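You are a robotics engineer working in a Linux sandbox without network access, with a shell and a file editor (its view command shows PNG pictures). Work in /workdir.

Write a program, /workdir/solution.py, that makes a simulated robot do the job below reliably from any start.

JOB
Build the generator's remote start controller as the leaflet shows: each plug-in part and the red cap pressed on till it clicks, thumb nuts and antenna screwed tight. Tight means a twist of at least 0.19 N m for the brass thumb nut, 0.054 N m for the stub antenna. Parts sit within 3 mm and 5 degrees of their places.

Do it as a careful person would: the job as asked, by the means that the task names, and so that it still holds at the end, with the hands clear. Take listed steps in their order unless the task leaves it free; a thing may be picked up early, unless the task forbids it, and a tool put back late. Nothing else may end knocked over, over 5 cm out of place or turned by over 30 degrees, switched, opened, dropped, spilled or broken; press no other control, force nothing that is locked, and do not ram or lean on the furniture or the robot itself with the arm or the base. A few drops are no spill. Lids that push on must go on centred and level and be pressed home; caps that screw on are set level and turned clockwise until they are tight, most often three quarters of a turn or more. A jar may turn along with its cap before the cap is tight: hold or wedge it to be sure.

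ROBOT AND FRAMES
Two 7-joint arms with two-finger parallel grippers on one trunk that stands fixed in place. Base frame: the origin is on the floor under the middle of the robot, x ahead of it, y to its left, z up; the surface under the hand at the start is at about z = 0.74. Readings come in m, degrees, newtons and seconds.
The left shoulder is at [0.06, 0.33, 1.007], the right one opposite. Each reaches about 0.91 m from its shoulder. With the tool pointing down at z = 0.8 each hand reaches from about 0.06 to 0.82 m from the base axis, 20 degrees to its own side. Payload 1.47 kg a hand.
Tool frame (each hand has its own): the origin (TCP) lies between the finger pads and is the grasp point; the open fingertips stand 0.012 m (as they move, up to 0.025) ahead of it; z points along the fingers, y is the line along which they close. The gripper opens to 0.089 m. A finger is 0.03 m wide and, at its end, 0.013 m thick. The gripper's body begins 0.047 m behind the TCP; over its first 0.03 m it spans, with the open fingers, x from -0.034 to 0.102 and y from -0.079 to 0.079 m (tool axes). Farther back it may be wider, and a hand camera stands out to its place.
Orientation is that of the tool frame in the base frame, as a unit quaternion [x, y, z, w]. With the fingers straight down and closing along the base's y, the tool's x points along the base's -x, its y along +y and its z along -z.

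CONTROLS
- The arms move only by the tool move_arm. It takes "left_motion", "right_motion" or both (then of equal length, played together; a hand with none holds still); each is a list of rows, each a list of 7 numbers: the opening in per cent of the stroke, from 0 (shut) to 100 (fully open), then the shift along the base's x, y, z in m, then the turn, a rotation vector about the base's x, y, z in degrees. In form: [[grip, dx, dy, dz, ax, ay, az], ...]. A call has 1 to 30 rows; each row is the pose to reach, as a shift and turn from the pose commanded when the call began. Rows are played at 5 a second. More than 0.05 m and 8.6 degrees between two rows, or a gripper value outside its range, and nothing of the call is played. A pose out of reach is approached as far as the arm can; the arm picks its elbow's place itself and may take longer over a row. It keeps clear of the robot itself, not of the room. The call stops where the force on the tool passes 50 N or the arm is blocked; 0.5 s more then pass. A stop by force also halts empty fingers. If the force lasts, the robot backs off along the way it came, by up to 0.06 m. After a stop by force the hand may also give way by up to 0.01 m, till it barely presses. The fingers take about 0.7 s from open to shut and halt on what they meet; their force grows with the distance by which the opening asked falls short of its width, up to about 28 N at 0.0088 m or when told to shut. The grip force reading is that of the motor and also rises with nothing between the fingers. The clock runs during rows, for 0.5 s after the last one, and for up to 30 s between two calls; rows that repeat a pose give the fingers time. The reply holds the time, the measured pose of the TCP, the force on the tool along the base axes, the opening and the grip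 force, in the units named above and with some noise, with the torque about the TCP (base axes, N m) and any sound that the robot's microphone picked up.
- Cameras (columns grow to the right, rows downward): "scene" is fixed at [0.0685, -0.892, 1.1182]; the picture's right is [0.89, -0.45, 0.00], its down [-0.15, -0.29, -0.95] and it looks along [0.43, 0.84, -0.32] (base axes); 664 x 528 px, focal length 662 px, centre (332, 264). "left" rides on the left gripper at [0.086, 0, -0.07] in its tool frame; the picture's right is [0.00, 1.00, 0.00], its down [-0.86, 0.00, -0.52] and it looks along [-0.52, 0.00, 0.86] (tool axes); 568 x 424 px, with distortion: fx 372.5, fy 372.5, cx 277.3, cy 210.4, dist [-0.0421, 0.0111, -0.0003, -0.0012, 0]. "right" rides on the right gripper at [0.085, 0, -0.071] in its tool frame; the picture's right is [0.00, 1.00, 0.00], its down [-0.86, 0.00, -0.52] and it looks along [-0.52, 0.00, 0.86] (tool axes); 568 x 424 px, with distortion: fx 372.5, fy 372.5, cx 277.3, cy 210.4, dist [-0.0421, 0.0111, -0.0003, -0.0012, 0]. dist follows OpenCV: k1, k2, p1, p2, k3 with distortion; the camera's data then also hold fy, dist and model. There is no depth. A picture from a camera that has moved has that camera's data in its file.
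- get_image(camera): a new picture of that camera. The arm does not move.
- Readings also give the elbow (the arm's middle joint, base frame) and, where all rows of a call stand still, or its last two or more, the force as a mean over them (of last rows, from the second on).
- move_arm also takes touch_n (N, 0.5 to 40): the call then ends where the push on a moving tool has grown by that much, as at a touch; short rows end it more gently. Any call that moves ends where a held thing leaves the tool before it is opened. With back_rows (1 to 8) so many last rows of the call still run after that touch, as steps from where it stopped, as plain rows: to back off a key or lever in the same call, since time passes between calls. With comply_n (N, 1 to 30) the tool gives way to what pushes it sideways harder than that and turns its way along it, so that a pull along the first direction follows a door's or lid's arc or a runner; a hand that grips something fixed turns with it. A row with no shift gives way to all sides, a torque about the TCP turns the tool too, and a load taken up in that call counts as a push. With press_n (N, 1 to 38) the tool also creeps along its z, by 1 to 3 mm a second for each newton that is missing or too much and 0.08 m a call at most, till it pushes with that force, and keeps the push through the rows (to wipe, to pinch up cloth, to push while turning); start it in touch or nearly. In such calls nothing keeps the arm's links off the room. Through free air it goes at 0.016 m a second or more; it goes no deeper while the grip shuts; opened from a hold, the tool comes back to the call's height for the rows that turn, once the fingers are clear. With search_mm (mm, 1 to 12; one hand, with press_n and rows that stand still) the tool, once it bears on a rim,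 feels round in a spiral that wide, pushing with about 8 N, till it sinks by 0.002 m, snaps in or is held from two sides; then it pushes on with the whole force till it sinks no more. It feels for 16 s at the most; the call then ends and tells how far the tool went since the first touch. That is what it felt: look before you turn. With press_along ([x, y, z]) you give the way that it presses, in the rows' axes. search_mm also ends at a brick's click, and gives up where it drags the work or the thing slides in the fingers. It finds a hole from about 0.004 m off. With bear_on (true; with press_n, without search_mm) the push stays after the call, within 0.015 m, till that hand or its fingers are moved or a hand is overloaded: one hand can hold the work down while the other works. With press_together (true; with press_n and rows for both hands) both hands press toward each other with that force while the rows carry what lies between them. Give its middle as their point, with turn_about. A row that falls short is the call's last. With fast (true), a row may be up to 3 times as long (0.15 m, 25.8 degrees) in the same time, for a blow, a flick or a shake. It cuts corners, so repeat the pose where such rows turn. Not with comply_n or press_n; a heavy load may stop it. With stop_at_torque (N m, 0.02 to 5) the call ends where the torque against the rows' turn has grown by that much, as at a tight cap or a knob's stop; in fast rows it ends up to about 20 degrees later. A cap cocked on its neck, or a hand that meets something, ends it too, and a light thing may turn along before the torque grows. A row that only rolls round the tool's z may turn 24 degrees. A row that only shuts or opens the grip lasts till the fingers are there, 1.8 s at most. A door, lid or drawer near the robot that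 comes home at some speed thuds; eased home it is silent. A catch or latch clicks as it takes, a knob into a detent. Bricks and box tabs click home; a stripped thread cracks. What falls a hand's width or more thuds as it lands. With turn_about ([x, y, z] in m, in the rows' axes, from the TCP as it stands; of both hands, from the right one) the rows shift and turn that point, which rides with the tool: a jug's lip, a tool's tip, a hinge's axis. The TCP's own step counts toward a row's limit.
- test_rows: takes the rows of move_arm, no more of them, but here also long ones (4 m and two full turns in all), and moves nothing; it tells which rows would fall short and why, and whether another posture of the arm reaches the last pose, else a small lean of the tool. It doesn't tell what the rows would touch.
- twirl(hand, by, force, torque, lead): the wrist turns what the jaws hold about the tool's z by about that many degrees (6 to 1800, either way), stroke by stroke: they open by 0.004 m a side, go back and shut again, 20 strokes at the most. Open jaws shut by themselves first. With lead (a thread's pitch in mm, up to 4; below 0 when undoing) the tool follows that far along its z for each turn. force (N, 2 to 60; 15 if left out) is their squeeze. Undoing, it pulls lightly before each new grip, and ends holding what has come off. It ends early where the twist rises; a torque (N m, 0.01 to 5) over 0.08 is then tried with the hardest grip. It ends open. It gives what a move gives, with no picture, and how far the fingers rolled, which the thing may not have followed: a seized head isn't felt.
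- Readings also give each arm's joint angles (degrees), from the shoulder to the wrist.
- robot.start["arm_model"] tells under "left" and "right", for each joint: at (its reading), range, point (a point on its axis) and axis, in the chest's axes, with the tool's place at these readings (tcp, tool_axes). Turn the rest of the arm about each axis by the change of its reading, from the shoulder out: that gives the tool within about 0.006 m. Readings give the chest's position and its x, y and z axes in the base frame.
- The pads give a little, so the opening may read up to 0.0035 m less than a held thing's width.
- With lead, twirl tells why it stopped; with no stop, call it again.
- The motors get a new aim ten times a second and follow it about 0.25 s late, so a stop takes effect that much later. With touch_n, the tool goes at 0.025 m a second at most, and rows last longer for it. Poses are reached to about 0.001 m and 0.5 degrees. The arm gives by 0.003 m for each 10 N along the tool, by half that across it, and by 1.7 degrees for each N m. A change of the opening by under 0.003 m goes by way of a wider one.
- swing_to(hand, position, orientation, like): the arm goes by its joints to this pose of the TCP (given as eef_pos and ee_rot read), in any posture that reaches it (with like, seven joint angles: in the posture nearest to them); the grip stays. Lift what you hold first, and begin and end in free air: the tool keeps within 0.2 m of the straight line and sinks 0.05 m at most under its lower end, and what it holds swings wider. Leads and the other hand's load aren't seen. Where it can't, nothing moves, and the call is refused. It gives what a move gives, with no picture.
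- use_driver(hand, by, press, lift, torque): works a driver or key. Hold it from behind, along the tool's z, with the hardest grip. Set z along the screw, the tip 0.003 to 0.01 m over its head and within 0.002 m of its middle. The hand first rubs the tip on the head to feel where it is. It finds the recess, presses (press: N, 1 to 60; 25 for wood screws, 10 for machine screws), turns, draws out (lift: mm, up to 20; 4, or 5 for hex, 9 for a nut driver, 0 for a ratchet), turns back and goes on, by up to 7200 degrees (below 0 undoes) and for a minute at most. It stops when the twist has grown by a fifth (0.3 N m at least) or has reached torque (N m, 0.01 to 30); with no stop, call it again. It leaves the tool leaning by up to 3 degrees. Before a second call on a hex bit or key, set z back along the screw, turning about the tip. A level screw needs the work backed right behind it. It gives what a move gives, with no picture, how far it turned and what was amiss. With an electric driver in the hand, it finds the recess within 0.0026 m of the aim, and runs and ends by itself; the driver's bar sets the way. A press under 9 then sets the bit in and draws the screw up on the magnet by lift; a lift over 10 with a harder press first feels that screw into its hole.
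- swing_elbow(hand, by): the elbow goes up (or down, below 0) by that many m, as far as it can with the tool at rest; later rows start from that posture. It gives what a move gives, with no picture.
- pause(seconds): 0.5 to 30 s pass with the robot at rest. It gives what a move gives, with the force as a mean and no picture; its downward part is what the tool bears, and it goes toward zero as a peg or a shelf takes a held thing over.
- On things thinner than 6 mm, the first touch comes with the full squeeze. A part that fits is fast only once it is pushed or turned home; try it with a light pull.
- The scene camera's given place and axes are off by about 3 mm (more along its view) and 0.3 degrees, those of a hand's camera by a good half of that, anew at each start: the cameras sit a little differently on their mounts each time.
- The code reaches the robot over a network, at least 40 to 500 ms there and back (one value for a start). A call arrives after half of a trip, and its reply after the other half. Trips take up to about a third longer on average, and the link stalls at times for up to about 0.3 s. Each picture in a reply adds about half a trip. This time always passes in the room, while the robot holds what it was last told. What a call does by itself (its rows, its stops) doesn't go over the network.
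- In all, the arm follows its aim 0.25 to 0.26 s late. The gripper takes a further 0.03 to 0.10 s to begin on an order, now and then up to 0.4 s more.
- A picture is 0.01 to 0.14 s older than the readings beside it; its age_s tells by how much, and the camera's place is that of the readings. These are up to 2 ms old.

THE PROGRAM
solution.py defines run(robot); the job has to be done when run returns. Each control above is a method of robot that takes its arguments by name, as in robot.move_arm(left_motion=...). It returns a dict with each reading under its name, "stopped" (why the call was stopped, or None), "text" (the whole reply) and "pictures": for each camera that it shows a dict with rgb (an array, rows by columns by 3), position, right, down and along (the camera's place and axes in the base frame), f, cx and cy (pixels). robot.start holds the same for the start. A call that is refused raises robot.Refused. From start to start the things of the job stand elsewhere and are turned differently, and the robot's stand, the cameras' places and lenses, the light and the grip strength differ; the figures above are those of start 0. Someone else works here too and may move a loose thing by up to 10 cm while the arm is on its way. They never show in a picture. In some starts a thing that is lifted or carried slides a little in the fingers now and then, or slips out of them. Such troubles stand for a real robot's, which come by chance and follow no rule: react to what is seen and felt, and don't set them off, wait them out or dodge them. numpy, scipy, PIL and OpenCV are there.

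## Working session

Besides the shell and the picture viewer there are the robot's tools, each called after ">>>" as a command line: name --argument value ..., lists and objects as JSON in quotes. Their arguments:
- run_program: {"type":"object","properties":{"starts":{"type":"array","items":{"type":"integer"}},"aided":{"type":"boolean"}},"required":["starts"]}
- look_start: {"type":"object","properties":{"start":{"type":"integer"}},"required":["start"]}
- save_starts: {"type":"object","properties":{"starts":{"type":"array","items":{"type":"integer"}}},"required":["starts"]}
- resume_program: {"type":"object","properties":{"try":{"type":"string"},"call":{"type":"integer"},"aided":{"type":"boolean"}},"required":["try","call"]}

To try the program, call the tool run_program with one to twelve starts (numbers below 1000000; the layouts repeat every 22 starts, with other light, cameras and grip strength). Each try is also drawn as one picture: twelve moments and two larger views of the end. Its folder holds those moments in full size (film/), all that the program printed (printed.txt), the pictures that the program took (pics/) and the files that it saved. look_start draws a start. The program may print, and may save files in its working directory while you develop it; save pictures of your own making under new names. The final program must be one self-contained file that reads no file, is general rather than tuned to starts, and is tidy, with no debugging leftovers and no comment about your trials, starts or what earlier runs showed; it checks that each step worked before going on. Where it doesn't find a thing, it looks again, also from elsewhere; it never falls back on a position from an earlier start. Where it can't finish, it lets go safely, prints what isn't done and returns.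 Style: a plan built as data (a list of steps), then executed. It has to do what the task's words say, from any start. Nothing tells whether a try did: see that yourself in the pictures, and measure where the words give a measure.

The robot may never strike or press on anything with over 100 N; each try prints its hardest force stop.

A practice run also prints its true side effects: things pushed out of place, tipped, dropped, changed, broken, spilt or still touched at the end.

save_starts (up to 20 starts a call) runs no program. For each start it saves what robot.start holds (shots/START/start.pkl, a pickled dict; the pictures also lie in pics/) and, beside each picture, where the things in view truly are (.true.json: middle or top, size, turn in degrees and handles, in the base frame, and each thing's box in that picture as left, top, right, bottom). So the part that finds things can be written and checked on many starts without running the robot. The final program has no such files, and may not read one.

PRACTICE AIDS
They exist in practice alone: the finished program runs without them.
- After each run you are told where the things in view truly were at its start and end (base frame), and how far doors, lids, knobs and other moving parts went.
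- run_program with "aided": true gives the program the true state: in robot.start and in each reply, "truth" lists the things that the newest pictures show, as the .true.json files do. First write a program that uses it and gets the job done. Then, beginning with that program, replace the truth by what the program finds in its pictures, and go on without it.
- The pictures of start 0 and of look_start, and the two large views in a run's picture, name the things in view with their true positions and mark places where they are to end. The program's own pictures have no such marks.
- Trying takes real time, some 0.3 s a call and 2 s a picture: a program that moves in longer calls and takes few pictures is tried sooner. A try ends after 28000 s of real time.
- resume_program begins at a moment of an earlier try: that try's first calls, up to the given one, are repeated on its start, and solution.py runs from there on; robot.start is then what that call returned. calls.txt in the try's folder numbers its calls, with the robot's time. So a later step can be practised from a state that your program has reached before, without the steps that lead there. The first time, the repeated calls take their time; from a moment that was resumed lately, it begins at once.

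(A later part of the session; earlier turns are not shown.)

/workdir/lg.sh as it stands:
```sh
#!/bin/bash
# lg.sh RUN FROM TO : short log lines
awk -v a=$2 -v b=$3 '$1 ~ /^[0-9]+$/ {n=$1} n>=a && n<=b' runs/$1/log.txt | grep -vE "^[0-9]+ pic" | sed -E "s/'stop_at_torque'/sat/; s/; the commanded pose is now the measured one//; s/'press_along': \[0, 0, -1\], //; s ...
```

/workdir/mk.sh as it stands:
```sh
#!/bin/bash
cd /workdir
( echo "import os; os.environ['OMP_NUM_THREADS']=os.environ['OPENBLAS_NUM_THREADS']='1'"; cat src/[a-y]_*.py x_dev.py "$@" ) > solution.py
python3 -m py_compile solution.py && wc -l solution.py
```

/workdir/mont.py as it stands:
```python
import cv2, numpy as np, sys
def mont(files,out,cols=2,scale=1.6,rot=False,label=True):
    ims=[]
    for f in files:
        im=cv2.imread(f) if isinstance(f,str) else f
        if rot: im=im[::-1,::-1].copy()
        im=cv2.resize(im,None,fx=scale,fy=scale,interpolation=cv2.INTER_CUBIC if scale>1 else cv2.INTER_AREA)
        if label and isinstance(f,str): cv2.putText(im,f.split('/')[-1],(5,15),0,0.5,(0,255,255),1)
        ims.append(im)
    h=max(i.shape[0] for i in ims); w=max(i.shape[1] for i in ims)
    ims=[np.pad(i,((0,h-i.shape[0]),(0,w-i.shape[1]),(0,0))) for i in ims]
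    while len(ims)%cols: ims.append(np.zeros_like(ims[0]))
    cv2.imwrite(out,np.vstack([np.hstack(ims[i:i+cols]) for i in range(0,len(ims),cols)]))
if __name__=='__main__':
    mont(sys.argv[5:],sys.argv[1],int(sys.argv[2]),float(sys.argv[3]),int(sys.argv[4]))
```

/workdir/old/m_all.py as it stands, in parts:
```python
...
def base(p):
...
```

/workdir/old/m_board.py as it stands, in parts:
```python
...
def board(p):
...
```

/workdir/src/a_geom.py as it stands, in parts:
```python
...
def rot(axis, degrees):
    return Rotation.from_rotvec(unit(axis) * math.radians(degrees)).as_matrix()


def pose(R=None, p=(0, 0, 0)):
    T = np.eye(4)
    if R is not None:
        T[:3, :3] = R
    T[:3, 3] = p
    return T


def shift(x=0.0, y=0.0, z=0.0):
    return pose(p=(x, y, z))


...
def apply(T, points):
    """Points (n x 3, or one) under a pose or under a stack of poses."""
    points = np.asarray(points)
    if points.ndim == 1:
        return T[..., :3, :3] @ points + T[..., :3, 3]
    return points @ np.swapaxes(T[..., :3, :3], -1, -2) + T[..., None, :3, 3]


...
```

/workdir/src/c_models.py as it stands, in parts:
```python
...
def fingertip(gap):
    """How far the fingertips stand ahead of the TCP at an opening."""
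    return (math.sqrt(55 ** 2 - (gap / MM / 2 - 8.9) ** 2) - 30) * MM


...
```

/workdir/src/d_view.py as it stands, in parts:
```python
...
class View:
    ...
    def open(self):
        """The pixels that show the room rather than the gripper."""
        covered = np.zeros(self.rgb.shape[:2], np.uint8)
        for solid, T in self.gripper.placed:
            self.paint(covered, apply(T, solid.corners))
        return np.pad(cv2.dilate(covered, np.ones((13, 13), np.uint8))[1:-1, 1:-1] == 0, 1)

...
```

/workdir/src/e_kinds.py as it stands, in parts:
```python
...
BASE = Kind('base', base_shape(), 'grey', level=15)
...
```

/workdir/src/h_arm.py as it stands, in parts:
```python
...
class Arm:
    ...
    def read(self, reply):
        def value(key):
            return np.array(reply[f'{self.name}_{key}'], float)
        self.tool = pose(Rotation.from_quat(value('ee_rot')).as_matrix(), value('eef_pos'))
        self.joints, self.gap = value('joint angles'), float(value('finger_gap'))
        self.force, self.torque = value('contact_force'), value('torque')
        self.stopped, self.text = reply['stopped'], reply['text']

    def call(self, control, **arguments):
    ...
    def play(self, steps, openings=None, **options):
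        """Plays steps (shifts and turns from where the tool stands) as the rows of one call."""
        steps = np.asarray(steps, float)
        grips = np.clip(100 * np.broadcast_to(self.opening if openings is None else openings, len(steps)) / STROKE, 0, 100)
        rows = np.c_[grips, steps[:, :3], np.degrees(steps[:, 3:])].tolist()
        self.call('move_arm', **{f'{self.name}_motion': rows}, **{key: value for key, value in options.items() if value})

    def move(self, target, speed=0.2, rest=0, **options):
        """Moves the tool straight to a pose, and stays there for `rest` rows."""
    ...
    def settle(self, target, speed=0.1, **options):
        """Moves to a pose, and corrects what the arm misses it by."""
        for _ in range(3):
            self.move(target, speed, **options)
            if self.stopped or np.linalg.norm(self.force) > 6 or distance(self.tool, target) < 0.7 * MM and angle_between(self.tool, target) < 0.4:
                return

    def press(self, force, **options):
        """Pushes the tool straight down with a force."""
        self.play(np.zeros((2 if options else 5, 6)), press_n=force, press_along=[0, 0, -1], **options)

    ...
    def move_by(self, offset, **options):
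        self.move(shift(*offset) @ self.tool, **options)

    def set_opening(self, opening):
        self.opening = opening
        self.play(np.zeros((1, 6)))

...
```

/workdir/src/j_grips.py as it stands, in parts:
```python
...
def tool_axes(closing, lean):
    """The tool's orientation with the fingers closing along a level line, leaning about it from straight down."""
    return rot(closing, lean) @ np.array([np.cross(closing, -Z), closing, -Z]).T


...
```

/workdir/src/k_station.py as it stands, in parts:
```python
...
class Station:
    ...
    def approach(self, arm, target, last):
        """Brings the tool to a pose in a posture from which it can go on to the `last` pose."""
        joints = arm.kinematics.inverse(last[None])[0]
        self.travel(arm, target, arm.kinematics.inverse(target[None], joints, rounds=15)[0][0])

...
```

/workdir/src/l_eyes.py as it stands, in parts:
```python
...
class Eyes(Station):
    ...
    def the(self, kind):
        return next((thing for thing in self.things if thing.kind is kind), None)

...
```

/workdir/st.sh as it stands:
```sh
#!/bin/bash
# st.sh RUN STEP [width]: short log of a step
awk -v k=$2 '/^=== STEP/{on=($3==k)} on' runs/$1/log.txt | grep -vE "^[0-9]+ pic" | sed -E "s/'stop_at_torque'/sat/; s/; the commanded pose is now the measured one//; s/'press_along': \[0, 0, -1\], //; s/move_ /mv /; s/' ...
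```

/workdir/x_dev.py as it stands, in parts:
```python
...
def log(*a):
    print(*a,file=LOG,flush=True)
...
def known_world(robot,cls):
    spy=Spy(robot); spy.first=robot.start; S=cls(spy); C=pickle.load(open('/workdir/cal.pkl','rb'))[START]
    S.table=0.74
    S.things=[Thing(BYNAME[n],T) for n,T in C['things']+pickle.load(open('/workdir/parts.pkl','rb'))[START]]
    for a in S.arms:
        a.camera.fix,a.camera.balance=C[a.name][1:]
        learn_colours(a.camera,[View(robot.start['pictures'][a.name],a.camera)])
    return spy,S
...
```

```bash
cd /workdir; for r in 138 139 140 141 142; do for k in 3 4 5 6 7 8 9 10 11 12 13 14 18; do echo -n "$r s$k: "; ./st.sh 022_start$r $k 400 | grep -E "^(HEIGHT|RISE|PUSH|GAVE|RECOVER)|snap" | sed -E 's/^HEIGHT ([-0-9.]+) off \[ *([-0-9.]+) +([-0-9.]+) *\]/h\1(\2,\3)/; s/^RISE ([-0-9.None]+) .*/r\1/; s/.*snap.*/SNAP/; s/GAVE UP.*/GU/; s/RECOVER.*/REC/' | tr '\n' ' '; echo; done; done | cut -c1-170
```

```text
138 s3: REC REC REC REC GU REC 
138 s4: REC h6.8(1.2,-1.1) h6.8(1.2,-1.1) SNAP h-0.1(1.7,0.7) 
138 s5: REC REC REC REC GU REC 
138 s6: h9.3(0.5,-0.) h1.0(1.1,1.4) SNAP h-0.6(1.2,1.3) 
138 s7: SNAP h0.1(0.6,-0.4) h0.1(0.6,-0.4) h0.1(0.6,-0.4) 
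138 s8: h5.0(0.8,-0.) h5.0(0.8,-0.) SNAP h-0.6(1.3,0.5) 
138 s9: h6.0(1.,-0.) SNAP h0.9(0.8,-0.9) h0.9(0.8,-0.9) 
138 s10: h4.9(0.9,0.4) SNAP h0(1.,0.4) h0(1.,0.4) 
138 s11: h6.8(1.2,-0.2) h1.3(0.9,-1.1) SNAP h0.2(1.,-0.7) 
138 s12: h6.4(-0.4,0.) h2.2(-0.2,0.4) SNAP h0(0.3,0.) 
138 s13: h7.4(1.6,-1.) h3.0(1.6,-0.2) SNAP h0.9(1.7,-0.1) 
138 s14: h8.0(1.5,-0.1) h2.3(1.8,-0.1) SNAP h1.9(1.7,-0.) 
138 s18: 
139 s3: REC REC h10.3(-0.1,0.6) h-1.5(1.5,3.1) SNAP h-2.7(1.7,2.8) r0 
139 s4: h10.7(-0.1,-0.1) h4.5(1.3,-0.5) SNAP h-0.6(1.7,-0.3) 
139 s5: h7.9(0.8,0.3) h7.9(0.8,0.3) rNone rNone REC h8.9(0.1,0.5) SNAP h-1.0(-0.5,-0.5) h-1.0(-0.5,-0.5) 
139 s6: h9.7(0.5,-0.) h-1.6(1.1,2.8) SNAP h-4.8(0.3,3.2) r0.5 
139 s7: SNAP h-0.1(0.3,-1.) h-0.1(0.3,-1.) h-0.1(0.3,-1.) 
139 s8: h1.3(1.1,-0.2) h1.3(1.1,-0.2) SNAP h0.2(1.4,-0.6) 
139 s9: h7.1(-0.3,0.2) SNAP h0.9(2.7,-0.6) h0.9(2.7,-0.6) 
139 s10: h6.1(0.1,0.4) SNAP h-0.1(-0.3,-0.8) h-0.1(-0.3,-0.8) 
139 s11: h7.4(0.5,-0.3) h4.4(0.9,-1.1) SNAP h0.8(0.9,-1.6) 
139 s12: h6.9(1.3,0.9) h4.6(1.1,0.) SNAP h-0.1(2.,0.1) 
139 s13: h6.3(2.,-0.) h5.4(1.7,-1.5) SNAP h-0.5(2.3,-0.2) 
139 s14: h8.0(0.2,0.7) h3.8(2.1,-2.2) SNAP h0.8(2.1,-2.) 
139 s18: REC h0.2(0.1,-0.2) h0.2(0.1,-0.2) SNAP h-1.1(0.4,-0.6) 
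140 s3: h10.4(0.,0.3) h2.7(1.,3.) SNAP h-0.1(1.2,3.3) 
140 s4: h9.5(0.1,-0.7) h-1.1(-0.7,3.2) SNAP h-1.7(-0.3,3.4) 
140 s5: h8.9(0.2,0.2) h-0.1(1.1,3.2) SNAP h-1.1(1.1,3.) 
140 s6: h10.2(0.2,0.) h5.2(0.3,-0.4) SNAP h0.5(1.2,0.) 
140 s7: SNAP h0.6(-0.1,0.) h0.6(-0.1,0.) h0.6(-0.1,0.) 
140 s8: SNAP h-0.2(0.,1.) h-0.2(0.,1.) h-0.2(0.,1.) 
140 s9: h8.3(0.9,0.3) SNAP h0.7(1.2,-0.6) h0.7(1.2,-0.6) 
140 s10: h6.3(-0.4,-0.5) SNAP h0.6(0.2,1.3) h0.6(0.2,1.3) 
140 s11: h6.9(0.3,-0.8) h4.3(-0.,-0.4) SNAP h1.0(0.2,-0.6) 
140 s12: h7.3(1.1,-0.2) h2.5(1.2,0.) rNone r5.0 PUSH SNAP r4.0 PUSH REC r4.0 PUSH r2.5 PUSH REC r4.5 PUSH r2.5 PUSH REC r4.0 PUSH r3.5 PUSH REC r3.5 PUSH r3.0 PUSH GU REC
140 s13: REC h7.2(0.3,0.5) SNAP h1.9(0.1,1.) h1.9(0.1,1.) 
140 s14: h7.4(0.9,0.7) h3.5(0.8,0.2) SNAP h1.1(0.8,0.2) 
140 s18: h1.5(0.7,-0.1) h1.5(0.7,-0.1) rNone rNone REC REC REC REC GU REC 
141 s3: h8.8(-0.1,-0.3) h1.9(0.3,-1.5) SNAP h0.3(0.2,-2.7) 
141 s4: REC h8.7(0.,-0.4) h1.3(0.1,2.) SNAP h-0.1(0.3,2.) 
141 s5: h8.0(0.4,-0.4) h8.0(0.4,-0.4) SNAP h0.5(1.5,-0.) 
141 s6: h7.4(0.7,-0.) h7.4(0.7,-0.) SNAP h0.3(1.6,0.5) 
141 s7: SNAP h0.2(0.7,-0.4) h0.2(0.7,-0.4) h0.2(0.7,-0.4) 
141 s8: SNAP h-0.1(-0.4,-1.) h-0.1(-0.4,-1.) h-0.1(-0.4,-1.) 
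141 s9: h7.5(0.8,0.4) SNAP h1.2(0.8,0.2) h1.2(0.8,0.2) 
141 s10: h5.8(0.2,0.1) SNAP h1.8(0.4,0.) h1.8(0.4,0.) 
141 s11: h7.9(0.,0.8) h4.3(-0.4,0.1) SNAP h1.5(-0.2,0.7) 
141 s12: h8.5(0.2,0.6) h4.7(-0.1,1.2) SNAP h1.3(0.1,0.8) 
141 s13: h7.0(0.4,0.3) h5.1(0.1,0.5) SNAP h1.3(0.3,0.7) 
141 s14: h7.3(0.7,0.8) h3.0(0.9,1.) SNAP h1.6(0.8,0.7) 
141 s18: h1.6(-0.5,0.1) h1.6(-0.5,0.1) SNAP h0.2(-0.5,0.4) 
142 s3: h7.6(0.7,0.4) h7.6(0.7,0.4) SNAP h-1.0(1.3,-0.9) 
142 s4: h8.2(0.1,-0.7) h8.2(0.1,-0.7) SNAP h0(0.8,1.) 
142 s5: REC REC REC REC GU REC 
142 s6: REC REC REC REC GU REC 
142 s7: SNAP h0.1(0.1,-0.8) h0.1(0.1,-0.8) h0.1(0.1,-0.8) 
142 s8: SNAP h0.4(0.6,-0.8) h0.4(0.6,-0.8) h0.4(0.6,-0.8) 
142 s9: h6.3(0.1,-0.3) SNAP h0(1.1,-1.9) h0(1.1,-1.9) 
142 s10: h5.4(0.7,-0.8) SNAP h0.5(0.4,-0.7) h0.5(0.4,-0.7) 
142 s11: h8.3(-0.,0.3) h4.2(1.8,-0.7) SNAP r-0.5 
142 s12: h6.8(0.3,0.8) h3.4(-0.,0.1) SNAP h1.9(-0.1,0.3) 
142 s13: h8.4(1.1,0.4) h4.0(1.,-1.) SNAP h1.5(1.,-0.9) 
142 s14: h8.6(0.6,0.1) h4.7(0.4,0.1) SNAP h0.9(0.9,-0.1) 
142 s18: h9.4(-0.2,0.4) SNAP h-0.5(0.9,-0.4) h-0.5(0.9,-0.4) 
```

```bash
cd /workdir; cat > t19.py <<'EOF'
exec(open('dev.py').read())
for r in sys.argv[1:]:
    last={}; board=None
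    for f in sorted(glob.glob(f'/workdir/runs/{r}/d_*.pkl')):
        d=pickle.load(open(f,'rb'))
        for t in d['truth'] or ():
            if t['name']=='circuit board' and t['centre'][2]>0.775 and t['centre'][2]<0.785: board=t
            if 0.78<t['centre'][2]<0.803 and t['name'] not in('circuit board','clear cover','brass thumb nut') and board:
                p=(np.array(t['centre'])-board['centre'])*1e3; p=rot(Z,-board['yaw'])@p
                if abs(p[0])<100 and abs(p[1])<70: last[(t['name'][:12],round(p[0]/20))]=(p.round(1),t['tilt'],round(t['yaw']-board['yaw'],1),f[-13:-4])
    print(r,board and (board['centre'],board['yaw'],board['tilt']))
    for k,v in sorted(last.items()): print('   ',k[0],*v)
EOF
python3 t19.py 022_start138 022_start141 022_start139; python3 -c "
import pickle;d=pickle.load(open('/workdir/runs/022_start138/d_1002_insp.pkl','rb'));print(d['truth'][:2])"
```

```text
022_start138 ([0.545, -0.099, 0.783], -90.0, 0)
    blue blade f [58.  1.  7.] 0 180.0 1041_insp
    blue wireles [ 22. -48.   6.] 0 0.0 1041_insp
    cube relay [-65.  47.  15.] 3 0.0 1041_insp
    cube relay [-19.  46.  16.] 8 0.0 1041_insp
    cube relay [22. 47. 15.] 2 0.0 1041_insp
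    cube relay [63. 46. 16.] 11 180.0 1041_insp
    green blade  [-33.   1.   7.] 0 0.0 1041_insp
    green termin [-66. -47.   7.] 0 0.0 1041_insp
    orange termi [-24. -48.   7.] 0 -1.0 1041_insp
    red timer mo [ 66. -47.   5.] 1 0.0 1041_insp
022_start141 ([0.496, -0.101, 0.783], -90.0, 0)
    blue blade f [58. -0.  7.] 0 180.0 1179_insp
    blue wireles [ 21. -48.   6.] 1 0.0 1179_insp
    cube relay [-66.  45.  15.] 2 0.0 1179_insp
    cube relay [-22.  45.  15.] 1 180.0 1179_insp
    cube relay [22. 45. 15.] 1 0.0 1179_insp
    cube relay [68. 46. 15.] 5 0.0 1179_insp
    green blade  [-33.   0.   7.] 0 0.0 1179_insp
    green termin [-66. -49.   7.] 0 0.0 1179_insp
    orange termi [-24. -48.   7.] 0 0.0 1179_insp
    red blade fu [33. -0.  8.] 1 180.0 1179_insp
    red timer mo [ 66. -48.   6.] 0 0.0 1179_insp
    yellow blade [-58.  -1.   7.] 2 180.0 1179_insp
022_start139 ([0.546, -0.001, 0.783], -90.0, 0)
    blue blade f [58. -0.  7.] 1 180.0 1278_rise
    blue wireles [ 20. -48.   6.] 1 0.0 1278_rise
    cube relay [-66.  46.  14.] 0 0.0 1278_rise
    cube relay [-23.  45.  15.] 2 180.0 1278_rise
    cube relay [21. 46. 15.] 1 0.0 1278_rise
    cube relay [64. 46. 15.] 7 180.0 1278_rise
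    green blade  [-33.   0.   7.] 0 180.0 1278_rise
    green termin [-66. -48.   7.] 0 0.0 1278_rise
    orange termi [-24. -48.   7.] 0 0.0 1278_rise
    red blade fu [21. -3.  4.] 180 1.0 0513_insp
    red blade fu [33. -1.  8.] 2 0.0 1278_rise
    red timer mo [ 66. -48.   5.] 0 0.0 1278_rise
    yellow blade [-58.   0.   7.] 0 180.0 1278_rise
[{'name': 'circuit board', 'centre': [0.545, -0.099, 0.783], 'size': [0.2, 0.14, 0.03], 'yaw': -90.0, 'tilt': 0, 'foot_top_z': [0.768, 0.798]}, {'name': 'clear cover', 'centre': [0.546, -0.099, 0.803], 'size': [0.324, 0.169, 0.09], 'yaw': -90.0, 'tilt': 0, 'foot_top_z': [0.758, 0.848]}]
```

```bash
cd /workdir; cat > t20.py <<'EOF'
exec(open('dev.py').read())
for r in sys.argv[1:]:
    last={}; 
    for f in sorted(glob.glob(f'/workdir/runs/{r}/d_*.pkl')):
        d=pickle.load(open(f,'rb'))
        for t in d['truth'] or ():
            if t['name']=='cube relay' and 0.79<t['centre'][2]<0.84:
                k=round((t['centre'][1]+0.016)/0.044+0.5) if False else None
                p=(np.array(t['centre'])*1e3).round().astype(int).tolist()+[t['tilt']]
                if tuple(p) not in last: last[tuple(p)]=f[-13:-4]; print(r[-3:],f[-13:-4],p)
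EOF
python3 t20.py 022_start138; ./st.sh 022_start138 14 200 | tail -12; ./st.sh 022_start138 12 200 | tail -12
```

```text
138 0111_hold [521, 418, 796, 1]
138 0591_hold [590, -35, 819, 0]
138 0593_hold [592, -32, 822, 3]
138 0621_hold [592, -34, 798, 3]
138 0621_hold [593, -77, 824, 1]
138 0623_hold [591, -77, 822, 2]
138 0636_insp [592, -80, 799, 9]
138 0649_hold [590, -120, 821, 1]
138 0665_insp [592, -122, 798, 3]
138 0665_insp [591, -80, 799, 8]
138 0679_hold [521, -354, 806, 90]
138 0701_hold [519, -354, 813, 0]
138 0721_hold [589, -164, 822, 0]
138 0735_insp [592, -121, 798, 2]
138 0735_insp [591, -162, 799, 11]
722 mv r 1943.2 {n: 2 to: [0 2.0 -1.2 -14.3 0.4 0.9 0.7]} p [590.3 -165.8 827.7] F [0.2 -0.1 0.1] T [0.05 -0.03 -0.01] g 21.6 28.1
723 mv r 1944.1 {n: 1 to: [0 -0.9 0.8 -0.5 0.1 0.7 -0.2]} p [589.4 -165.2 827.2] F [-0.5 0.2 -1.4] T [0.01 -0.01 0.0] g 21.6 28.2
724 mv r 1945.6 {touch_n: 3.5 n: 5 to: [0 0 0.2 -14.0 0.2 -0.2 -0.2]} p [591.0 -165.1 824.2] F [2.4 0.8 0.1] T [0.01 -0.08 -0.01] g 21.6 28.0 STOP4: TOUCH; 
HEIGHT 8.0 off [ 1.5 -0.1]
725 mv r 1962.9 {press_n: 10 search_mm: 4 n: 2 to: [0 0 0 0 0 0 0.0]} p [592.2 -163.9 818.5] F [4.0 -7.0 8.9] T [-0.27 -0.12 0.07] g 21.6 27.8 went: [0.0012 0.0016 -0.0047]
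HEIGHT 2.3 off [ 1.8 -0.1]
726 mv r 1964.6 {press_n: 15 n: 5 to: [0 0 0 0 0 0 0.0]} p [592.2 -163.8 818.1] F [-0.5 -7.9 15.5] T [-0.3 0 0.03] g 21.6 28.0 heard: snap
HEIGHT 1.9 off [ 1.7 -0. ]
RELEASE cube relay [592.02 -164.98 786.11 -3.31 -0.26 -90.74]
727 mv r 1966.3 {n: 1 to: [29 0 0 0 0 0 0.0]} p [592.2 -163.9 818.0] F [-0.5 -0.7 0.7] T [0 0.01 0.0] g 25.6 0.1
728 mv r 1967.7 {n: 3 to: [29 0 0 45.0 0 0 0.0]} p [587.0 -156.0 853.9] F [-0.9 0.3 -0.1] T [0.03 -0.02 -0.02] g 25.0 0.0
SAVED s14 call 728
HOLD [0 0 0 -0.1 0 -0.1] 734 3.1 0.52 TRUTH d [0 -0.1 -1.1] tilt 0/2 yaw -90/-90
624 mv r 1704.3 {n: 2 to: [0 -0.4 0.2 -13.7 0 0 -0.1]} p [588.3 -77.5 834.9] F [0.6 0.1 -0.9] T [-0.03 0 0.0] g 21.6 28.0
625 mv r 1705.8 {touch_n: 3.5 n: 5 to: [0 0.1 0.4 -14.0 0 -0.1 -0.1]} p [588.1 -77.1 830.3] F [0.4 0.8 -1.0] T [0.01 -0.04 0.0] g 21.6 28.0 STOP4: TOUCH; 
HEIGHT 6.4 off [-0.4  0. ]
626 mv r 1723.1 {press_n: 10 search_mm: 4 n: 2 to: [0 0 0 0 0 0 0.0]} p [589.3 -77.4 826.1] F [-12.4 4.4 7.3] T [0.2 0.48 -0.06] g 21.6 28.0 went: [0.0013 -0.0003 -0.0036]
HEIGHT 2.2 off [-0.2  0.4]
627 mv r 1724.8 {press_n: 15 n: 5 to: [0 0 0 0 0 0 0.0]} p [589.7 -77.6 823.9] F [-14.1 2.6 14.6] T [0.11 0.63 -0.06] g 21.6 27.8 heard: snap
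HEIGHT 0 off [0.3 0. ]
RELEASE cube relay [590.97 -76.91 784.15 -0.45 1.68 -89.49]
628 mv r 1726.3 {n: 1 to: [29 0 0 0 0 0 0.0]} p [589.7 -77.7 823.9] F [0.3 -0.3 0.1] T [-0.02 0 0.0] g 25.5 0.0
629 mv r 1727.7 {n: 3 to: [29 0 0 45.0 0 0 0.0]} p [596.0 -85.7 862.0] F [-0.7 -1.6 0.8] T [-0.02 0.02 0.01] g 25.5 0.0
SAVED s12 call 629
```

```bash
cd /workdir; cat > t21.py <<'EOF'
import re,sys,glob,numpy as np
for f in sys.argv[1:]:
    prev={}; hist={}
    for l in open(f):
        m=re.match(r"(\d+) (move_|swing|twirl) (\w) [\d.]+ (\{.*?\})? ?p \[(.*?)\] F \[(.*?)\]",l)
        if not m: continue
        p=np.array(eval(m[5])); h=m[3]; o=eval(m[4]) if m[4] else {}
        if 'to' in o and h in prev and not any(k in o for k in('press_n','stop_at_torque')) and 'stopped' not in l:
            e=p-prev[h]-o['to'][1:4]
            if np.linalg.norm(e)>3.5: print(f[-13:-8],m[1],h,'to',o['to'][1:4],'n',o['n'],'err',e.round(1),'before',hist[h][-3:])
        prev[h]=p; hist.setdefault(h,[]).append('press' if 'press_n' in o else m[2][:2])
EOF
python3 t21.py runs/022_start138/log.txt runs/022_start141/log.txt runs/022_start139/log.txt | cut -c1-150; ./lg.sh 022_start138 629 633; sed -n 625,632p runs/022_start138/calls.txt | cut -c1-300
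```

```text
rt138 343 r to [0.0, 0.0, 0.0] n 1 err [-1.1  0.3 -3.6] before ['mo', 'mo', 'mo']
rt138 388 r to [0.0, 0.0, 45.0] n 3 err [ -0.8  -1.7 -14.7] before ['press', 'press', 'mo']
rt138 450 r to [0.0, 0.0, 45.0] n 3 err [ 0.2  0.1 -7.3] before ['press', 'press', 'mo']
rt138 500 l to [0.0, 0.0, 45.0] n 3 err [-2.3 -2.1 -8.7] before ['mo', 'press', 'mo']
rt138 602 r to [0.0, 0.0, 45.0] n 3 err [  0.3   0.6 -11.8] before ['press', 'press', 'mo']
rt138 629 r to [0.0, 0.0, 45.0] n 3 err [ 6.3 -8.  -6.9] before ['press', 'press', 'mo']
rt138 657 l to [0.0, 0.0, 45.0] n 3 err [ -3.9   1.3 -10.7] before ['press', 'press', 'mo']
rt138 728 r to [0.0, 0.0, 45.0] n 3 err [-5.2  7.9 -9.1] before ['press', 'press', 'mo']
rt141 389 l to [0.0, 0.0, 45.0] n 3 err [ -3.8  -1.7 -10.4] before ['press', 'press', 'mo']
rt141 456 r to [0.0, 0.0, 45.0] n 3 err [-1.8  0.  -6. ] before ['press', 'press', 'mo']
rt141 486 r to [0.0, 0.0, 45.0] n 3 err [-2.   0.4 -7.7] before ['press', 'press', 'mo']
rt141 513 r to [0.0, 0.0, 45.0] n 3 err [ -1.7   0.4 -11.6] before ['press', 'press', 'mo']
rt141 678 r to [0.0, 0.0, 45.0] n 3 err [ -1.3  -1.3 -12.7] before ['press', 'press', 'mo']
rt141 704 r to [0.0, 0.0, 45.0] n 3 err [ -0.4   0.5 -11. ] before ['press', 'press', 'mo']
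rt141 772 r to [0.0, 0.0, 45.0] n 3 err [  0.6  -0.4 -10.6] before ['press', 'press', 'mo']
rt141 827 r to [0.0, 0.0, 45.0] n 3 err [ 4.8 -4.3 -6. ] before ['press', 'press', 'mo']
rt141 882 l to [0.0, 0.0, 45.0] n 3 err [-2.6  2.8 -5.7] before ['mo', 'mo', 'press']
rt141 1159 l to [0.0, 0.0, 45.0] n 3 err [-0.3  0.1 -8.2] before ['mo', 'press', 'mo']
rt139 119 l to [0.0, 0.0, 45.0] n 3 err [ 2.7  5.4 -2.5] before ['mo', 'press', 'mo']
rt139 434 r to [0.0, 0.0, 45.0] n 3 err [ -2.6  -0.3 -11.1] before ['press', 'press', 'mo']
rt139 464 l to [0.0, 0.0, 45.0] n 3 err [ 0.4  0.3 -6.6] before ['press', 'press', 'mo']
rt139 493 r to [0.0, 0.0, 45.0] n 3 err [-0.8 -3.9 -9.1] before ['press', 'press', 'mo']
rt139 625 r to [0.0, 0.0, 45.0] n 3 err [ -1.7  -1.2 -12.7] before ['press', 'press', 'mo']
rt139 721 l to [0.0, 0.0, 45.0] n 3 err [-1.2  0.7 -7.8] before ['mo', 'press', 'mo']
rt139 802 l to [0.0, 0.0, 45.0] n 3 err [ -0.1   1.4 -13.1] before ['press', 'press', 'mo']
rt139 831 r to [0.0, 0.0, 45.0] n 3 err [ -2.7   0.2 -12.5] before ['press', 'press', 'mo']
rt139 857 r to [0.0, 0.0, 45.0] n 3 err [ -0.3  -1.3 -12.8] before ['press', 'press', 'mo']
rt139 935 r to [0.0, 0.0, 45.0] n 3 err [ -7.1   4.5 -14.8] before ['press', 'press', 'mo']
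rt139 1230 l to [0.0, 0.0, 45.0] n 3 err [-0.5  0.4 -8. ] before ['mo', 'press', 'mo']
629 mv r 1727.7 {n: 3 to: [29 0 0 45.0 0 0 0.0]} p [596.0 -85.7 862.0] F [-0.7 -1.6 0.8] T [-0.02 0.02 0.01] g 25.5 0.0
SAVED s12 call 629
=== STEP 13 cube relay cpu 358
630 swing r 1733.5  p [300.2 -450 1039.8] F [0 0.2 -0.1] T [0.04 0 0.04] g 25.5 0.1
631 swing l 1735.8  p [496.9 430.1 853.0] F [0.1 0.4 0.8] T [0.05 0 -0.01] g 18.8 0.0
632 mv l 1736.7 {n: 1 to: [21 0 0 0 0 0 0.0]} p [496.7 430.2 853.3] F [0.3 -0.2 0.3] T [0.02 0.02 0.01] g 18.8 0.1
625 1705.8 s move_arm
626 1723.1 s move_arm
627 1724.8 s move_arm
628 1726.3 s move_arm
629 1727.7 s move_arm
630 1733.5 s swing_to
631 1735.8 s swing_to
632 1736.7 s move_arm
```

```bash
cd /workdir; cat > x_t6.py <<'EOF'
@guarded
def run(robot):
    spy,S=known_world(robot,Dev); arm=S.right; base=S.the(BASE)
    tool=pose(tool_axes(Y,0),apply(base.T,(-0.02,0.02,0.018))+fingertip(0)*Z)
    arm.set_opening(0); S.approach(arm,shift(z=0.04)@tool,tool)
    def down():
        arm.settle(shift(z=0.01)@tool); arm.move(shift(z=-0.004)@tool,speed=0.02,touch_n=4)
    def up(): arm.move_by(0.045*Z,speed=0.1)
    def zero(n=1,**k): arm.play(np.zeros((n,6)),**k)
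    for name,f in dict(
        plain=lambda:(arm.press(15),up()),
        twice=lambda:(arm.press(15),arm.press(22),up()),
        opened=lambda:(arm.press(15),arm.set_opening(0.004),up()),
        search=lambda:(arm.press(10,search_mm=4),arm.press(15),arm.set_opening(0.004),up()),
        zeros=lambda:(arm.press(15),zero(3),arm.set_opening(0.004),up()),
        small=lambda:(arm.press(15),arm.move_by(0.001*Z),arm.set_opening(0.004),up()),
        light=lambda:(arm.press(15),arm.press(1),arm.set_opening(0.004),up()),
        touch=lambda:(arm.press(15),arm.move_by(-0.003*Z,touch_n=1),arm.set_opening(0.004),up()),
        steps=lambda:(arm.press(15),arm.set_opening(0.004),arm.move_by(0.001*Z),arm.move_by(0.002*Z),up()),
        comply=lambda:(arm.play(np.zeros((5,6)),press_n=15,press_along=[0,0,-1],comply_n=2),arm.set_opening(0.004),up()),
        rows=lambda:(arm.move_by(-0.005*Z,speed=0.01),arm.move_by(-0.002*Z,speed=0.01),arm.move_by(0.006*Z),arm.set_opening(0.004),up()),
        touch20=lambda:(arm.move_by(-0.015*Z,speed=0.01,touch_n=15),zero(2),arm.set_opening(0.004),up()),
        ).items():
        arm.set_opening(0); down(); log('---',name)
        try: f()
        except Trouble as e: log(e); up()
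        log('--- end')
EOF
./mk.sh x_t6.py
```

```text
2489 solution.py
```

>>> run_program --starts '[0]' --aided true

```text
start 0: the program ran to its end; ended at 144 s after 104 calls; force stops 0; side effects: none; picture: runs/023_start0/film.png
truly, at the start (base frame, m): circuit board middle [0.454, 0.464, 0.755], turned -179.0 degrees; clear cover middle [0.725, 0.062, 0.785], turned -87.0 degrees; cube relay middle [0.647, -0.394, 0.76], turned -2.0 degrees; cube relay middle [0.721, -0.15, 0.76], turned -165.0 degrees; cube relay middle [0.615, 0.061, 0.754], turned 87.0 degrees; cube relay middle [0.502, -0.438, 0.76], turned 30.0 degrees; yellow blade fuse middle [0.377, -0.125, 0.744], turned -155.0 degrees; green blade fuse middle [0.672, -0.228, 0.744], turned 120.0 degrees; red blade fuse middle [0.383, -0.293, 0.744], turned -179.0 degrees; blue blade fuse middle [0.468, -0.409, 0.744], turned -158.0 degrees; green terminal block middle [0.715, -0.227, 0.753], turned 114.0 degrees; orange terminal block middle [0.709, -0.306, 0.753], turned -39.0 degrees; blue wireless module middle [0.404, -0.443, 0.75], turned -158.0 degrees; red timer module middle [0.659, -0.346, 0.75], turned -101.0 degrees; stub antenna middle [0.669, 0.423, 0.8], turned -88.0 degrees; red mushroom cap middle [0.736, 0.469, 0.752], turned 96.0 degrees
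truly, at the end (base frame, m): circuit board middle [0.454, 0.464, 0.755], turned -179.0 degrees; clear cover middle [0.725, 0.062, 0.785], turned -87.0 degrees; cube relay middle [0.647, -0.394, 0.76], turned -2.0 degrees; cube relay middle [0.721, -0.15, 0.76], turned -165.0 degrees; cube relay middle [0.615, 0.061, 0.754], turned 87.0 degrees; cube relay middle [0.502, -0.438, 0.76], turned 30.0 degrees; yellow blade fuse middle [0.377, -0.125, 0.744], turned -155.0 degrees; green blade fuse middle [0.672, -0.228, 0.744], turned 120.0 degrees; red blade fuse middle [0.383, -0.293, 0.744], turned -179.0 degrees; blue blade fuse middle [0.468, -0.409, 0.744], turned -158.0 degrees; green terminal block middle [0.715, -0.227, 0.753], turned 114.0 degrees; orange terminal block middle [0.709, -0.306, 0.753], turned -39.0 degrees; blue wireless module middle [0.404, -0.443, 0.75], turned -158.0 degrees; red timer module middle [0.659, -0.346, 0.75], turned -101.0 degrees; brass thumb nut middle [0.661, 0.326, 0.766], turned 41.0 degrees; brass thumb nut middle [0.557, 0.165, 0.765], turned 37.0 degrees
```

```bash
cd /workdir; awk '/^--- end/{on=0} /^--- [a-df-z]/{on=1} on' runs/023_start0/log.txt | sed -E "s/'press_along': \[0, 0, -1\], //; s/move_ r //; s/'//g; s/, / /g; s/ T \[[^]]*\] g [-0-9.]+ [-0-9.]+//; s/-?0\.0 /0 /g" | cut -c1-210
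```

```text
--- plain
9 19.1 {press_n: 15 n: 5 to: [0 0 0 0 0 0 0.0]} p [516.4 71.4 784.3] F [-2.8 -3.4 14.1]
10 20.4 {n: 3 to: [0 0 0 45.0 0 0 0.0]} p [514.9 70.5 820.3] F [0.5 0 0.3]
--- twice
16 27.3 {press_n: 15 n: 5 to: [0 0 0 0 0 0 0.0]} p [514.6 69.8 784.2] F [-4.0 -4.6 13.9]
17 28.9 {press_n: 22 n: 5 to: [0 0 0 0 0 0 0.0]} p [514.6 69.8 784.2] F [-5.6 -8.3 23.6]
18 30.2 {n: 3 to: [0 0 0 45.0 0 0 0.0]} p [514.6 67.6 816.1] F [-0.4 0.4 0.1]
--- opened
24 37.1 {press_n: 15 n: 5 to: [0 0 0 0 0 0 0.0]} p [515.2 72.0 784.1] F [-4.9 -3.8 14.5]
25 38.7 {n: 1 to: [4 0 0 0 0 0 0.0]} p [515.3 71.9 784.0] F [-0.5 -0.1 0.3]
26 40 {n: 3 to: [4 0 0 45.0 0 0 0.0]} p [513.1 70.5 820.0] F [0.2 0.6 0.1]
--- search
31 55.0 {press_n: 10 search_mm: 4 n: 2 to: [0 0 0 0 0 0 0.0]} p [517.3 82.4 782.3] F [-2.1 -0.4 11.1] the right tool went since the first touch: [0.0014 0.0109 -0.002]
32 56.7 {press_n: 15 n: 5 to: [0 0 0 0 0 0 0.0]} p [517.3 82.4 782.3] F [-2.5 -3.1 15.6]
33 58.6 {n: 1 to: [4 0 0 0 0 0 0.0]} p [516.7 82.6 783.0] F [0.1 2.2 1.9]
34 59.9 {n: 3 to: [4 0 0 45.0 0 0 0.0]} p [516.3 78.6 818.1] F [-0.2 0 -0.2]
--- zeros
40 67.0 {press_n: 15 n: 5 to: [0 0 0 0 0 0 0.0]} p [515.9 70.3 784.2] F [-5.6 -6.5 15.4]
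41 68.2 {n: 3 to: [0 0 0 0 0 0 0.0]} p [516.4 71.1 784.2] F [-2.8 -5.4 13.5]
42 69.8 {n: 1 to: [4 0 0 0 0 0 0.0]} p [516.2 71.2 784.1] F [-0.6 -0.1 0.1]
43 71.0 {n: 3 to: [4 0 0 45.0 0 0 0.0]} p [515.2 71.2 819.7] F [0.3 -0.5 0.3]
--- small
49 78.1 {press_n: 15 n: 5 to: [0 0 0 0 0 0 0.0]} p [515.9 71.0 784.3] F [-4.7 -5.3 15.0]
50 79.0 {n: 1 to: [0 0 0 1.0 0 0 0.0]} p [515.9 71.0 784.2] F [-4.5 -4.9 12.7]
51 80.5 {n: 1 to: [4 0 0 0 0 0 0.0]} p [515.7 70.9 784.1] F [-0.1 0.2 -0.6]
52 81.8 {n: 3 to: [4 0 0 45.0 0 0 0.0]} p [514.4 68.7 820.5] F [0.8 0.1 0.0]
--- light
58 88.8 {press_n: 15 n: 5 to: [0 0 0 0 0 0 0.0]} p [516.8 72.0 784.1] F [-1.7 -3.7 13.6]
59 90.5 {press_n: 1 n: 5 to: [0 0 0 0 0 0 0.0]} p [514.6 70.3 784.4] F [-0.8 0.8 0.9]
60 91.6 {n: 1 to: [4 0 0 0 0 0 0.0]} p [514.8 70.2 784.3] F [0.5 -0.1 0.2]
61 92.9 {n: 3 to: [4 0 0 45.0 0 0 0.0]} p [514.7 71.0 828.9] F [-0.4 -0.2 0.1]
--- touch
66 99.1 {press_n: 15 n: 5 to: [0 0 0 0 0 0 0.0]} p [515.3 70.5 784.2] F [-4.7 -4.7 14.6]
67 100.2 {touch_n: 1 n: 1 to: [0 0 0 -3.0 0 0 0.0]} p [514.7 70 784.5] F [-0.1 -0.4 1.0] stopped in row 1 (right hand): TOUCH; 
68 101.3 {n: 1 to: [4 0 0 0 0 0 0.0]} p [515.3 68.4 784.1] F [-0.4 -0.6 0.1]
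69 102.6 {n: 3 to: [4 0 0 45.0 0 0 0.0]} p [515.1 68.3 828.6] F [-0.1 -1.2 -0.3]
--- steps
75 109.5 {press_n: 15 n: 5 to: [0 0 0 0 0 0 0.0]} p [515.5 70.4 784.0] F [-4.3 -4.8 15.1]
76 111.0 {n: 1 to: [4 0 0 0 0 0 0.0]} p [515.9 71.2 784.2] F [0.1 0.7 -0.1]
77 111.9 {n: 1 to: [4 0 0 1.0 0 0 0.0]} p [515.4 70.9 782.7] F [-2.1 -3.2 12.3]
78 112.7 {n: 1 to: [4 0 0 2.0 0 0 0.0]} p [515.4 70.9 782.7] F [-2.1 -2.5 7.9]
79 114.0 {n: 3 to: [4 0 0 45.0 0 0 0.0]} p [515.3 70.2 822.7] F [-0.5 0.4 -0.4]
--- comply
85 120.8 {press_n: 15 comply_n: 2 n: 5 to: [0 0 0 0 0 0 0.0]} p [514.9 69.9 784.2] F [-0.1 -0.8 13.6]
86 122.3 {n: 1 to: [4 0 0 0 0 0 0.0]} p [514.7 69.9 784.2] F [0 -0.9 0.5]
87 123.6 {n: 3 to: [4 0 0 45.0 0 0 0.0]} p [511.4 66.1 820.3] F [1.1 0.2 -0.2]
--- rows
91 128.5 {n: 3 to: [0 0 0 -5.0 0 0 0.0]} p [515.8 71.4 784.2] F [-2.5 -2.8 10.2]
92 129.6 {n: 2 to: [0 0 0 -2.0 0 0 0.0]} p [515.8 71.4 784.1] F [-3.2 -3.5 11.6]
93 130.5 {n: 1 to: [0 0 0 6.0 0 0 0.0]} p [515.6 71.1 784.2] F [0 0.7 2.2]
94 131.6 {n: 1 to: [4 0 0 0 0 0 0.0]} p [516.3 70 783.0] F [-0.1 0 -0.1]
95 132.8 {n: 3 to: [4 0 0 45.0 0 0 0.0]} p [516.1 69.7 826.7] F [-0.7 0.3 -0.1]
--- touch20
101 140.4 {touch_n: 15 n: 8 to: [0 0 0 -15.0 0 0 0.0]} p [515.3 70.4 784.3] F [-1.3 -0.3 2.0] stopped in row 6 (right hand): TOUCH; 
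102 141.5 {n: 2 to: [0 0 0 0 0 0 0.0]} p [514.4 70.9 784.4] F [-0.1 -0.1 1.1]
103 142.6 {n: 1 to: [4 0 0 0 0 0 0.0]} p [514.4 70.9 784.4] F [-0.5 -0.2 0.3]
104 143.8 {n: 3 to: [4 0 0 45.0 0 0 0.0]} p [515.7 70.5 827.6] F [-0.4 0.9 0.2]
```

```bash
cd /workdir; cat > x_t6.py <<'EOF'
@guarded
def run(robot):
    spy,S=known_world(robot,Dev); arm=S.right; base=S.the(BASE)
    tool=pose(tool_axes(Y,0),apply(base.T,(-0.02,0.02,0.018))+fingertip(0)*Z)
    arm.set_opening(0); S.approach(arm,shift(z=0.04)@tool,tool)
    def down():
        arm.settle(shift(z=0.01)@tool); arm.move(shift(z=-0.004)@tool,speed=0.02,touch_n=4); log(arm.text[-200:])
    def up(): arm.move_by(0.045*Z,speed=0.1)
    def zero(n=1,**k): arm.play(np.zeros((n,6)),**k)
    def side(): arm.press(22); arm.move_by((0.002,-0.006,0))
    def sw(): arm.swing(arm.tool,arm.joints)
    for name,f in dict(
        swing=lambda:(side(),sw(),zero(2),up()),
        swing2=lambda:(side(),arm.set_opening(0.004),sw(),zero(2),up()),
        swing3=lambda:(side(),sw(),arm.press(15),sw(),up()),
        upward=lambda:(side(),arm.move_by(0.005*Z,touch_n=1),log(arm.text[-200:]),zero(2),up()),
        torque=lambda:(side(),arm.play([[0,0,0,0.03,0,0]],stop_at_torque=0.02),log(arm.text[-200:]),zero(2),up()),
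        pause=lambda:(side(),arm.call('pause',seconds=0.5),zero(2),up()),
        elbow=lambda:(side(),arm.call('swing_elbow',hand='right',by=0.001),zero(2),up()),
        ).items():
        arm.set_opening(0); down(); log('---',name)
        try: f()
        except Trouble as e: log(e); up()
        log('--- end')
EOF
./mk.sh x_t6.py
```

```text
2486 solution.py
```

>>> run_program --starts '[0]'

```text
start 0: the program ran to its end; ended at 93 s after 74 calls; force stops 0; side effects: none; picture: runs/024_start0/film.png
truly, at the start (base frame, m): circuit board middle [0.454, 0.464, 0.755], turned -179.0 degrees; clear cover middle [0.725, 0.062, 0.785], turned -87.0 degrees; cube relay middle [0.647, -0.394, 0.76], turned -2.0 degrees; cube relay middle [0.721, -0.15, 0.76], turned -165.0 degrees; cube relay middle [0.615, 0.061, 0.754], turned 87.0 degrees; cube relay middle [0.502, -0.438, 0.76], turned 30.0 degrees; yellow blade fuse middle [0.377, -0.125, 0.744], turned -155.0 degrees; green blade fuse middle [0.672, -0.228, 0.744], turned 120.0 degrees; red blade fuse middle [0.383, -0.293, 0.744], turned -179.0 degrees; blue blade fuse middle [0.468, -0.409, 0.744], turned -158.0 degrees; green terminal block middle [0.715, -0.227, 0.753], turned 114.0 degrees; orange terminal block middle [0.709, -0.306, 0.753], turned -39.0 degrees; blue wireless module middle [0.404, -0.443, 0.75], turned -158.0 degrees; red timer module middle [0.659, -0.346, 0.75], turned -101.0 degrees; stub antenna middle [0.669, 0.423, 0.8], turned -88.0 degrees; red mushroom cap middle [0.736, 0.469, 0.752], turned 96.0 degrees
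truly, at the end (base frame, m): circuit board middle [0.454, 0.464, 0.755], turned -179.0 degrees; clear cover middle [0.725, 0.062, 0.785], turned -87.0 degrees; cube relay middle [0.647, -0.394, 0.76], turned -2.0 degrees; cube relay middle [0.721, -0.15, 0.76], turned -165.0 degrees; cube relay middle [0.615, 0.061, 0.754], turned 87.0 degrees; cube relay middle [0.502, -0.438, 0.76], turned 30.0 degrees; yellow blade fuse middle [0.377, -0.125, 0.744], turned -155.0 degrees; green blade fuse middle [0.672, -0.228, 0.744], turned 120.0 degrees; red blade fuse middle [0.383, -0.293, 0.744], turned -179.0 degrees; blue blade fuse middle [0.468, -0.409, 0.744], turned -158.0 degrees; green terminal block middle [0.715, -0.227, 0.753], turned 114.0 degrees; orange terminal block middle [0.709, -0.306, 0.753], turned -39.0 degrees; blue wireless module middle [0.404, -0.443, 0.75], turned -158.0 degrees; red timer module middle [0.659, -0.346, 0.75], turned -101.0 degrees; brass thumb nut middle [0.661, 0.326, 0.766], turned 41.0 degrees; brass thumb nut middle [0.557, 0.165, 0.765], turned 37.0 degrees
```

```bash
cd /workdir; awk '/^--- end/{on=0} /^--- [a-z]/&&!/^--- end/{on=1} on' runs/024_start0/log.txt | sed -E "s/'press_along': \[0, 0, -1\], //; s/move_ r //; s/'//g; s/, / /g; s/ T \[[^]]*\] g [-0-9.]+ [-0-9.]+//; s/-?0\.0 /0 /g" | grep -vE "^(chest|right_|left_|right j|.*chest axes)" | cut -c1-210
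```

```text
--- swing
9 19.5 {press_n: 22 n: 5 to: [0 0 0 0 0 0 0.0]} p [516.6 71.2 784.1] F [-7.1 -7.2 21.9]
10 20.4 {n: 1 to: [0 2.0 -6.0 0 0 0 0.0]} p [516.6 71.0 784.1] F [-5.5 1.1 19.0]
11 swing r 21.3  p [516.8 70.8 784.2] F [-0.3 -0.8 0.5]
12 22.4 {n: 2 to: [0 0 0 0 0 0 0.0]} p [516.8 70.8 784.2] F [-1.0 0.5 -0.2]
13 23.7 {n: 3 to: [0 0 0 45.0 0 0 0.0]} p [516.2 70.9 829.8] F [-0.3 -0.6 -0.4]
--- swing2
18 29.6 {press_n: 22 n: 5 to: [0 0 0 0 0 0 0.0]} p [514.7 70.9 784.1] F [-7.1 -6.4 22.3]
19 30.5 {n: 1 to: [0 2.0 -6.0 0 0 0 0.0]} p [514.9 70.7 784.2] F [-5.3 3.2 18.8]
20 32.2 {n: 1 to: [4 0 0 0 0 0 0.0]} p [514.8 70.6 784.2] F [0.7 -0.3 0.0]
21 swing r 33.1  p [514.9 70.6 784.4] F [-0.2 -0.6 0.2]
22 34.1 {n: 2 to: [4 0 0 0 0 0 0.0]} p [514.9 70.6 784.3] F [0 0.1 -1.0]
23 35.4 {n: 3 to: [4 0 0 45.0 0 0 0.0]} p [515.1 68.9 829.4] F [0.2 -0.8 0.4]
--- swing3
29 42.9 {press_n: 22 n: 5 to: [0 0 0 0 0 0 0.0]} p [515.2 70.8 784.4] F [-7.3 -7.2 21.8]
30 43.7 {n: 1 to: [0 2.0 -6.0 0 0 0 0.0]} p [515.4 70.7 784.4] F [-7.4 2.0 18.0]
31 swing r 44.6  p [515.6 70.5 784.5] F [0 -0.8 0.8]
32 46.3 {press_n: 15 n: 5 to: [0 0 0 0 0 0 0.0]} p [516.5 71.4 784.2] F [-3.7 -4.9 15.2]
33 swing r 47.2  p [516.5 71.4 784.3] F [-0.1 -0.6 0.4]
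34 48.5 {n: 3 to: [0 0 0 45.0 0 0 0.0]} p [516.5 71.7 828.9] F [-0.6 -0.1 -0.1]
--- upward
40 55.5 {press_n: 22 n: 5 to: [0 0 0 0 0 0 0.0]} p [516.5 71.8 784.1] F [-6.3 -7.7 21.9]
41 56.4 {n: 1 to: [0 2.0 -6.0 0 0 0 0.0]} p [516.5 71.5 784.1] F [-4.8 2.7 19.3]
42 57.4 {touch_n: 1 n: 1 to: [0 0 0 5.0 0 0 0.0]} p [516.6 71.2 784.5] F [-0.2 -0.4 0.9] stopped in row 1 (right hand): TOUCH; 
.0] [0 1.0 0.0] [0 0 1.0]]
stopped in row 1 (right hand): the force on the tool changed by as much as was asked; the commanded pose now lies on the rows line as far along as the tool got
43 58.4 {n: 2 to: [0 0 0 0 0 0 0.0]} p [516.5 71.5 784.5] F [-0.6 -0.8 0.4]
44 59.9 {n: 3 to: [0 0 0 45.0 0 0 0.0]} p [517.4 71.0 827.5] F [-0.6 0.2 -0.1]
--- torque
50 66.7 {press_n: 22 n: 5 to: [0 0 0 0 0 0 0.0]} p [515.2 70.4 783.8] F [-7.6 -8.1 21.5]
51 67.6 {n: 1 to: [0 2.0 -6.0 0 0 0 0.0]} p [515.2 70.1 783.8] F [-8.0 0 20.4]
52 68.5 {stop_at_torque: 0.02 n: 1 to: [0 0 0 0 1.7 0 0.0]} p [515.2 69.4 783.7] F [-10.4 -2.3 21.6]
0.2475 1.1903]
53 69.6 {n: 2 to: [0 0 0 0 0 0 0.0]} p [515.2 69.3 783.8] F [-9.5 -2.7 21.3]
54 70.9 {n: 3 to: [0 0 0 45.0 0 0 0.0]} p [517.2 61.2 814.7] F [0.3 0 -0.5]
--- pause
60 77.7 {press_n: 22 n: 5 to: [0 0 0 0 0 0 0.0]} p [515.9 71.5 784.2] F [-5.4 -6.4 20.8]
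61 78.5 {n: 1 to: [0 2.0 -6.0 0 0 0 0.0]} p [515.9 71.2 784.2] F [-5.1 1.2 17.0]
62 pause r 79.7 {seconds: 0.5} p [515.9 71.2 784.2] F [-5.0 1.6 16.6]
63 80.8 {n: 2 to: [0 0 0 0 0 0 0.0]} p [515.9 71.2 784.2] F [-5.3 2.4 16.6]
64 82.1 {n: 3 to: [0 0 0 45.0 0 0 0.0]} p [517.7 64.4 817.5] F [-1.5 -0.1 0.1]
--- elbow
70 89.0 {press_n: 22 n: 5 to: [0 0 0 0 0 0 0.0]} p [515.8 70.8 784.3] F [-5.6 -7.9 24.0]
71 89.9 {n: 1 to: [0 2.0 -6.0 0 0 0 0.0]} p [515.8 70.6 784.3] F [-7.2 0.9 20.7]
72 swing r 90.9 {by: 0.001} p [515.8 70.5 784.3] F [-6.5 0.7 21.0]
73 92.0 {n: 2 to: [0 0 0 0 0 0 0.0]} p [515.8 70.5 784.3] F [-6.7 1.7 21.6]
74 93.2 {n: 3 to: [0 0 0 45.0 0 0 0.0]} p [516.6 63.0 814.4] F [-0.2 -0.9 -1.1]
```

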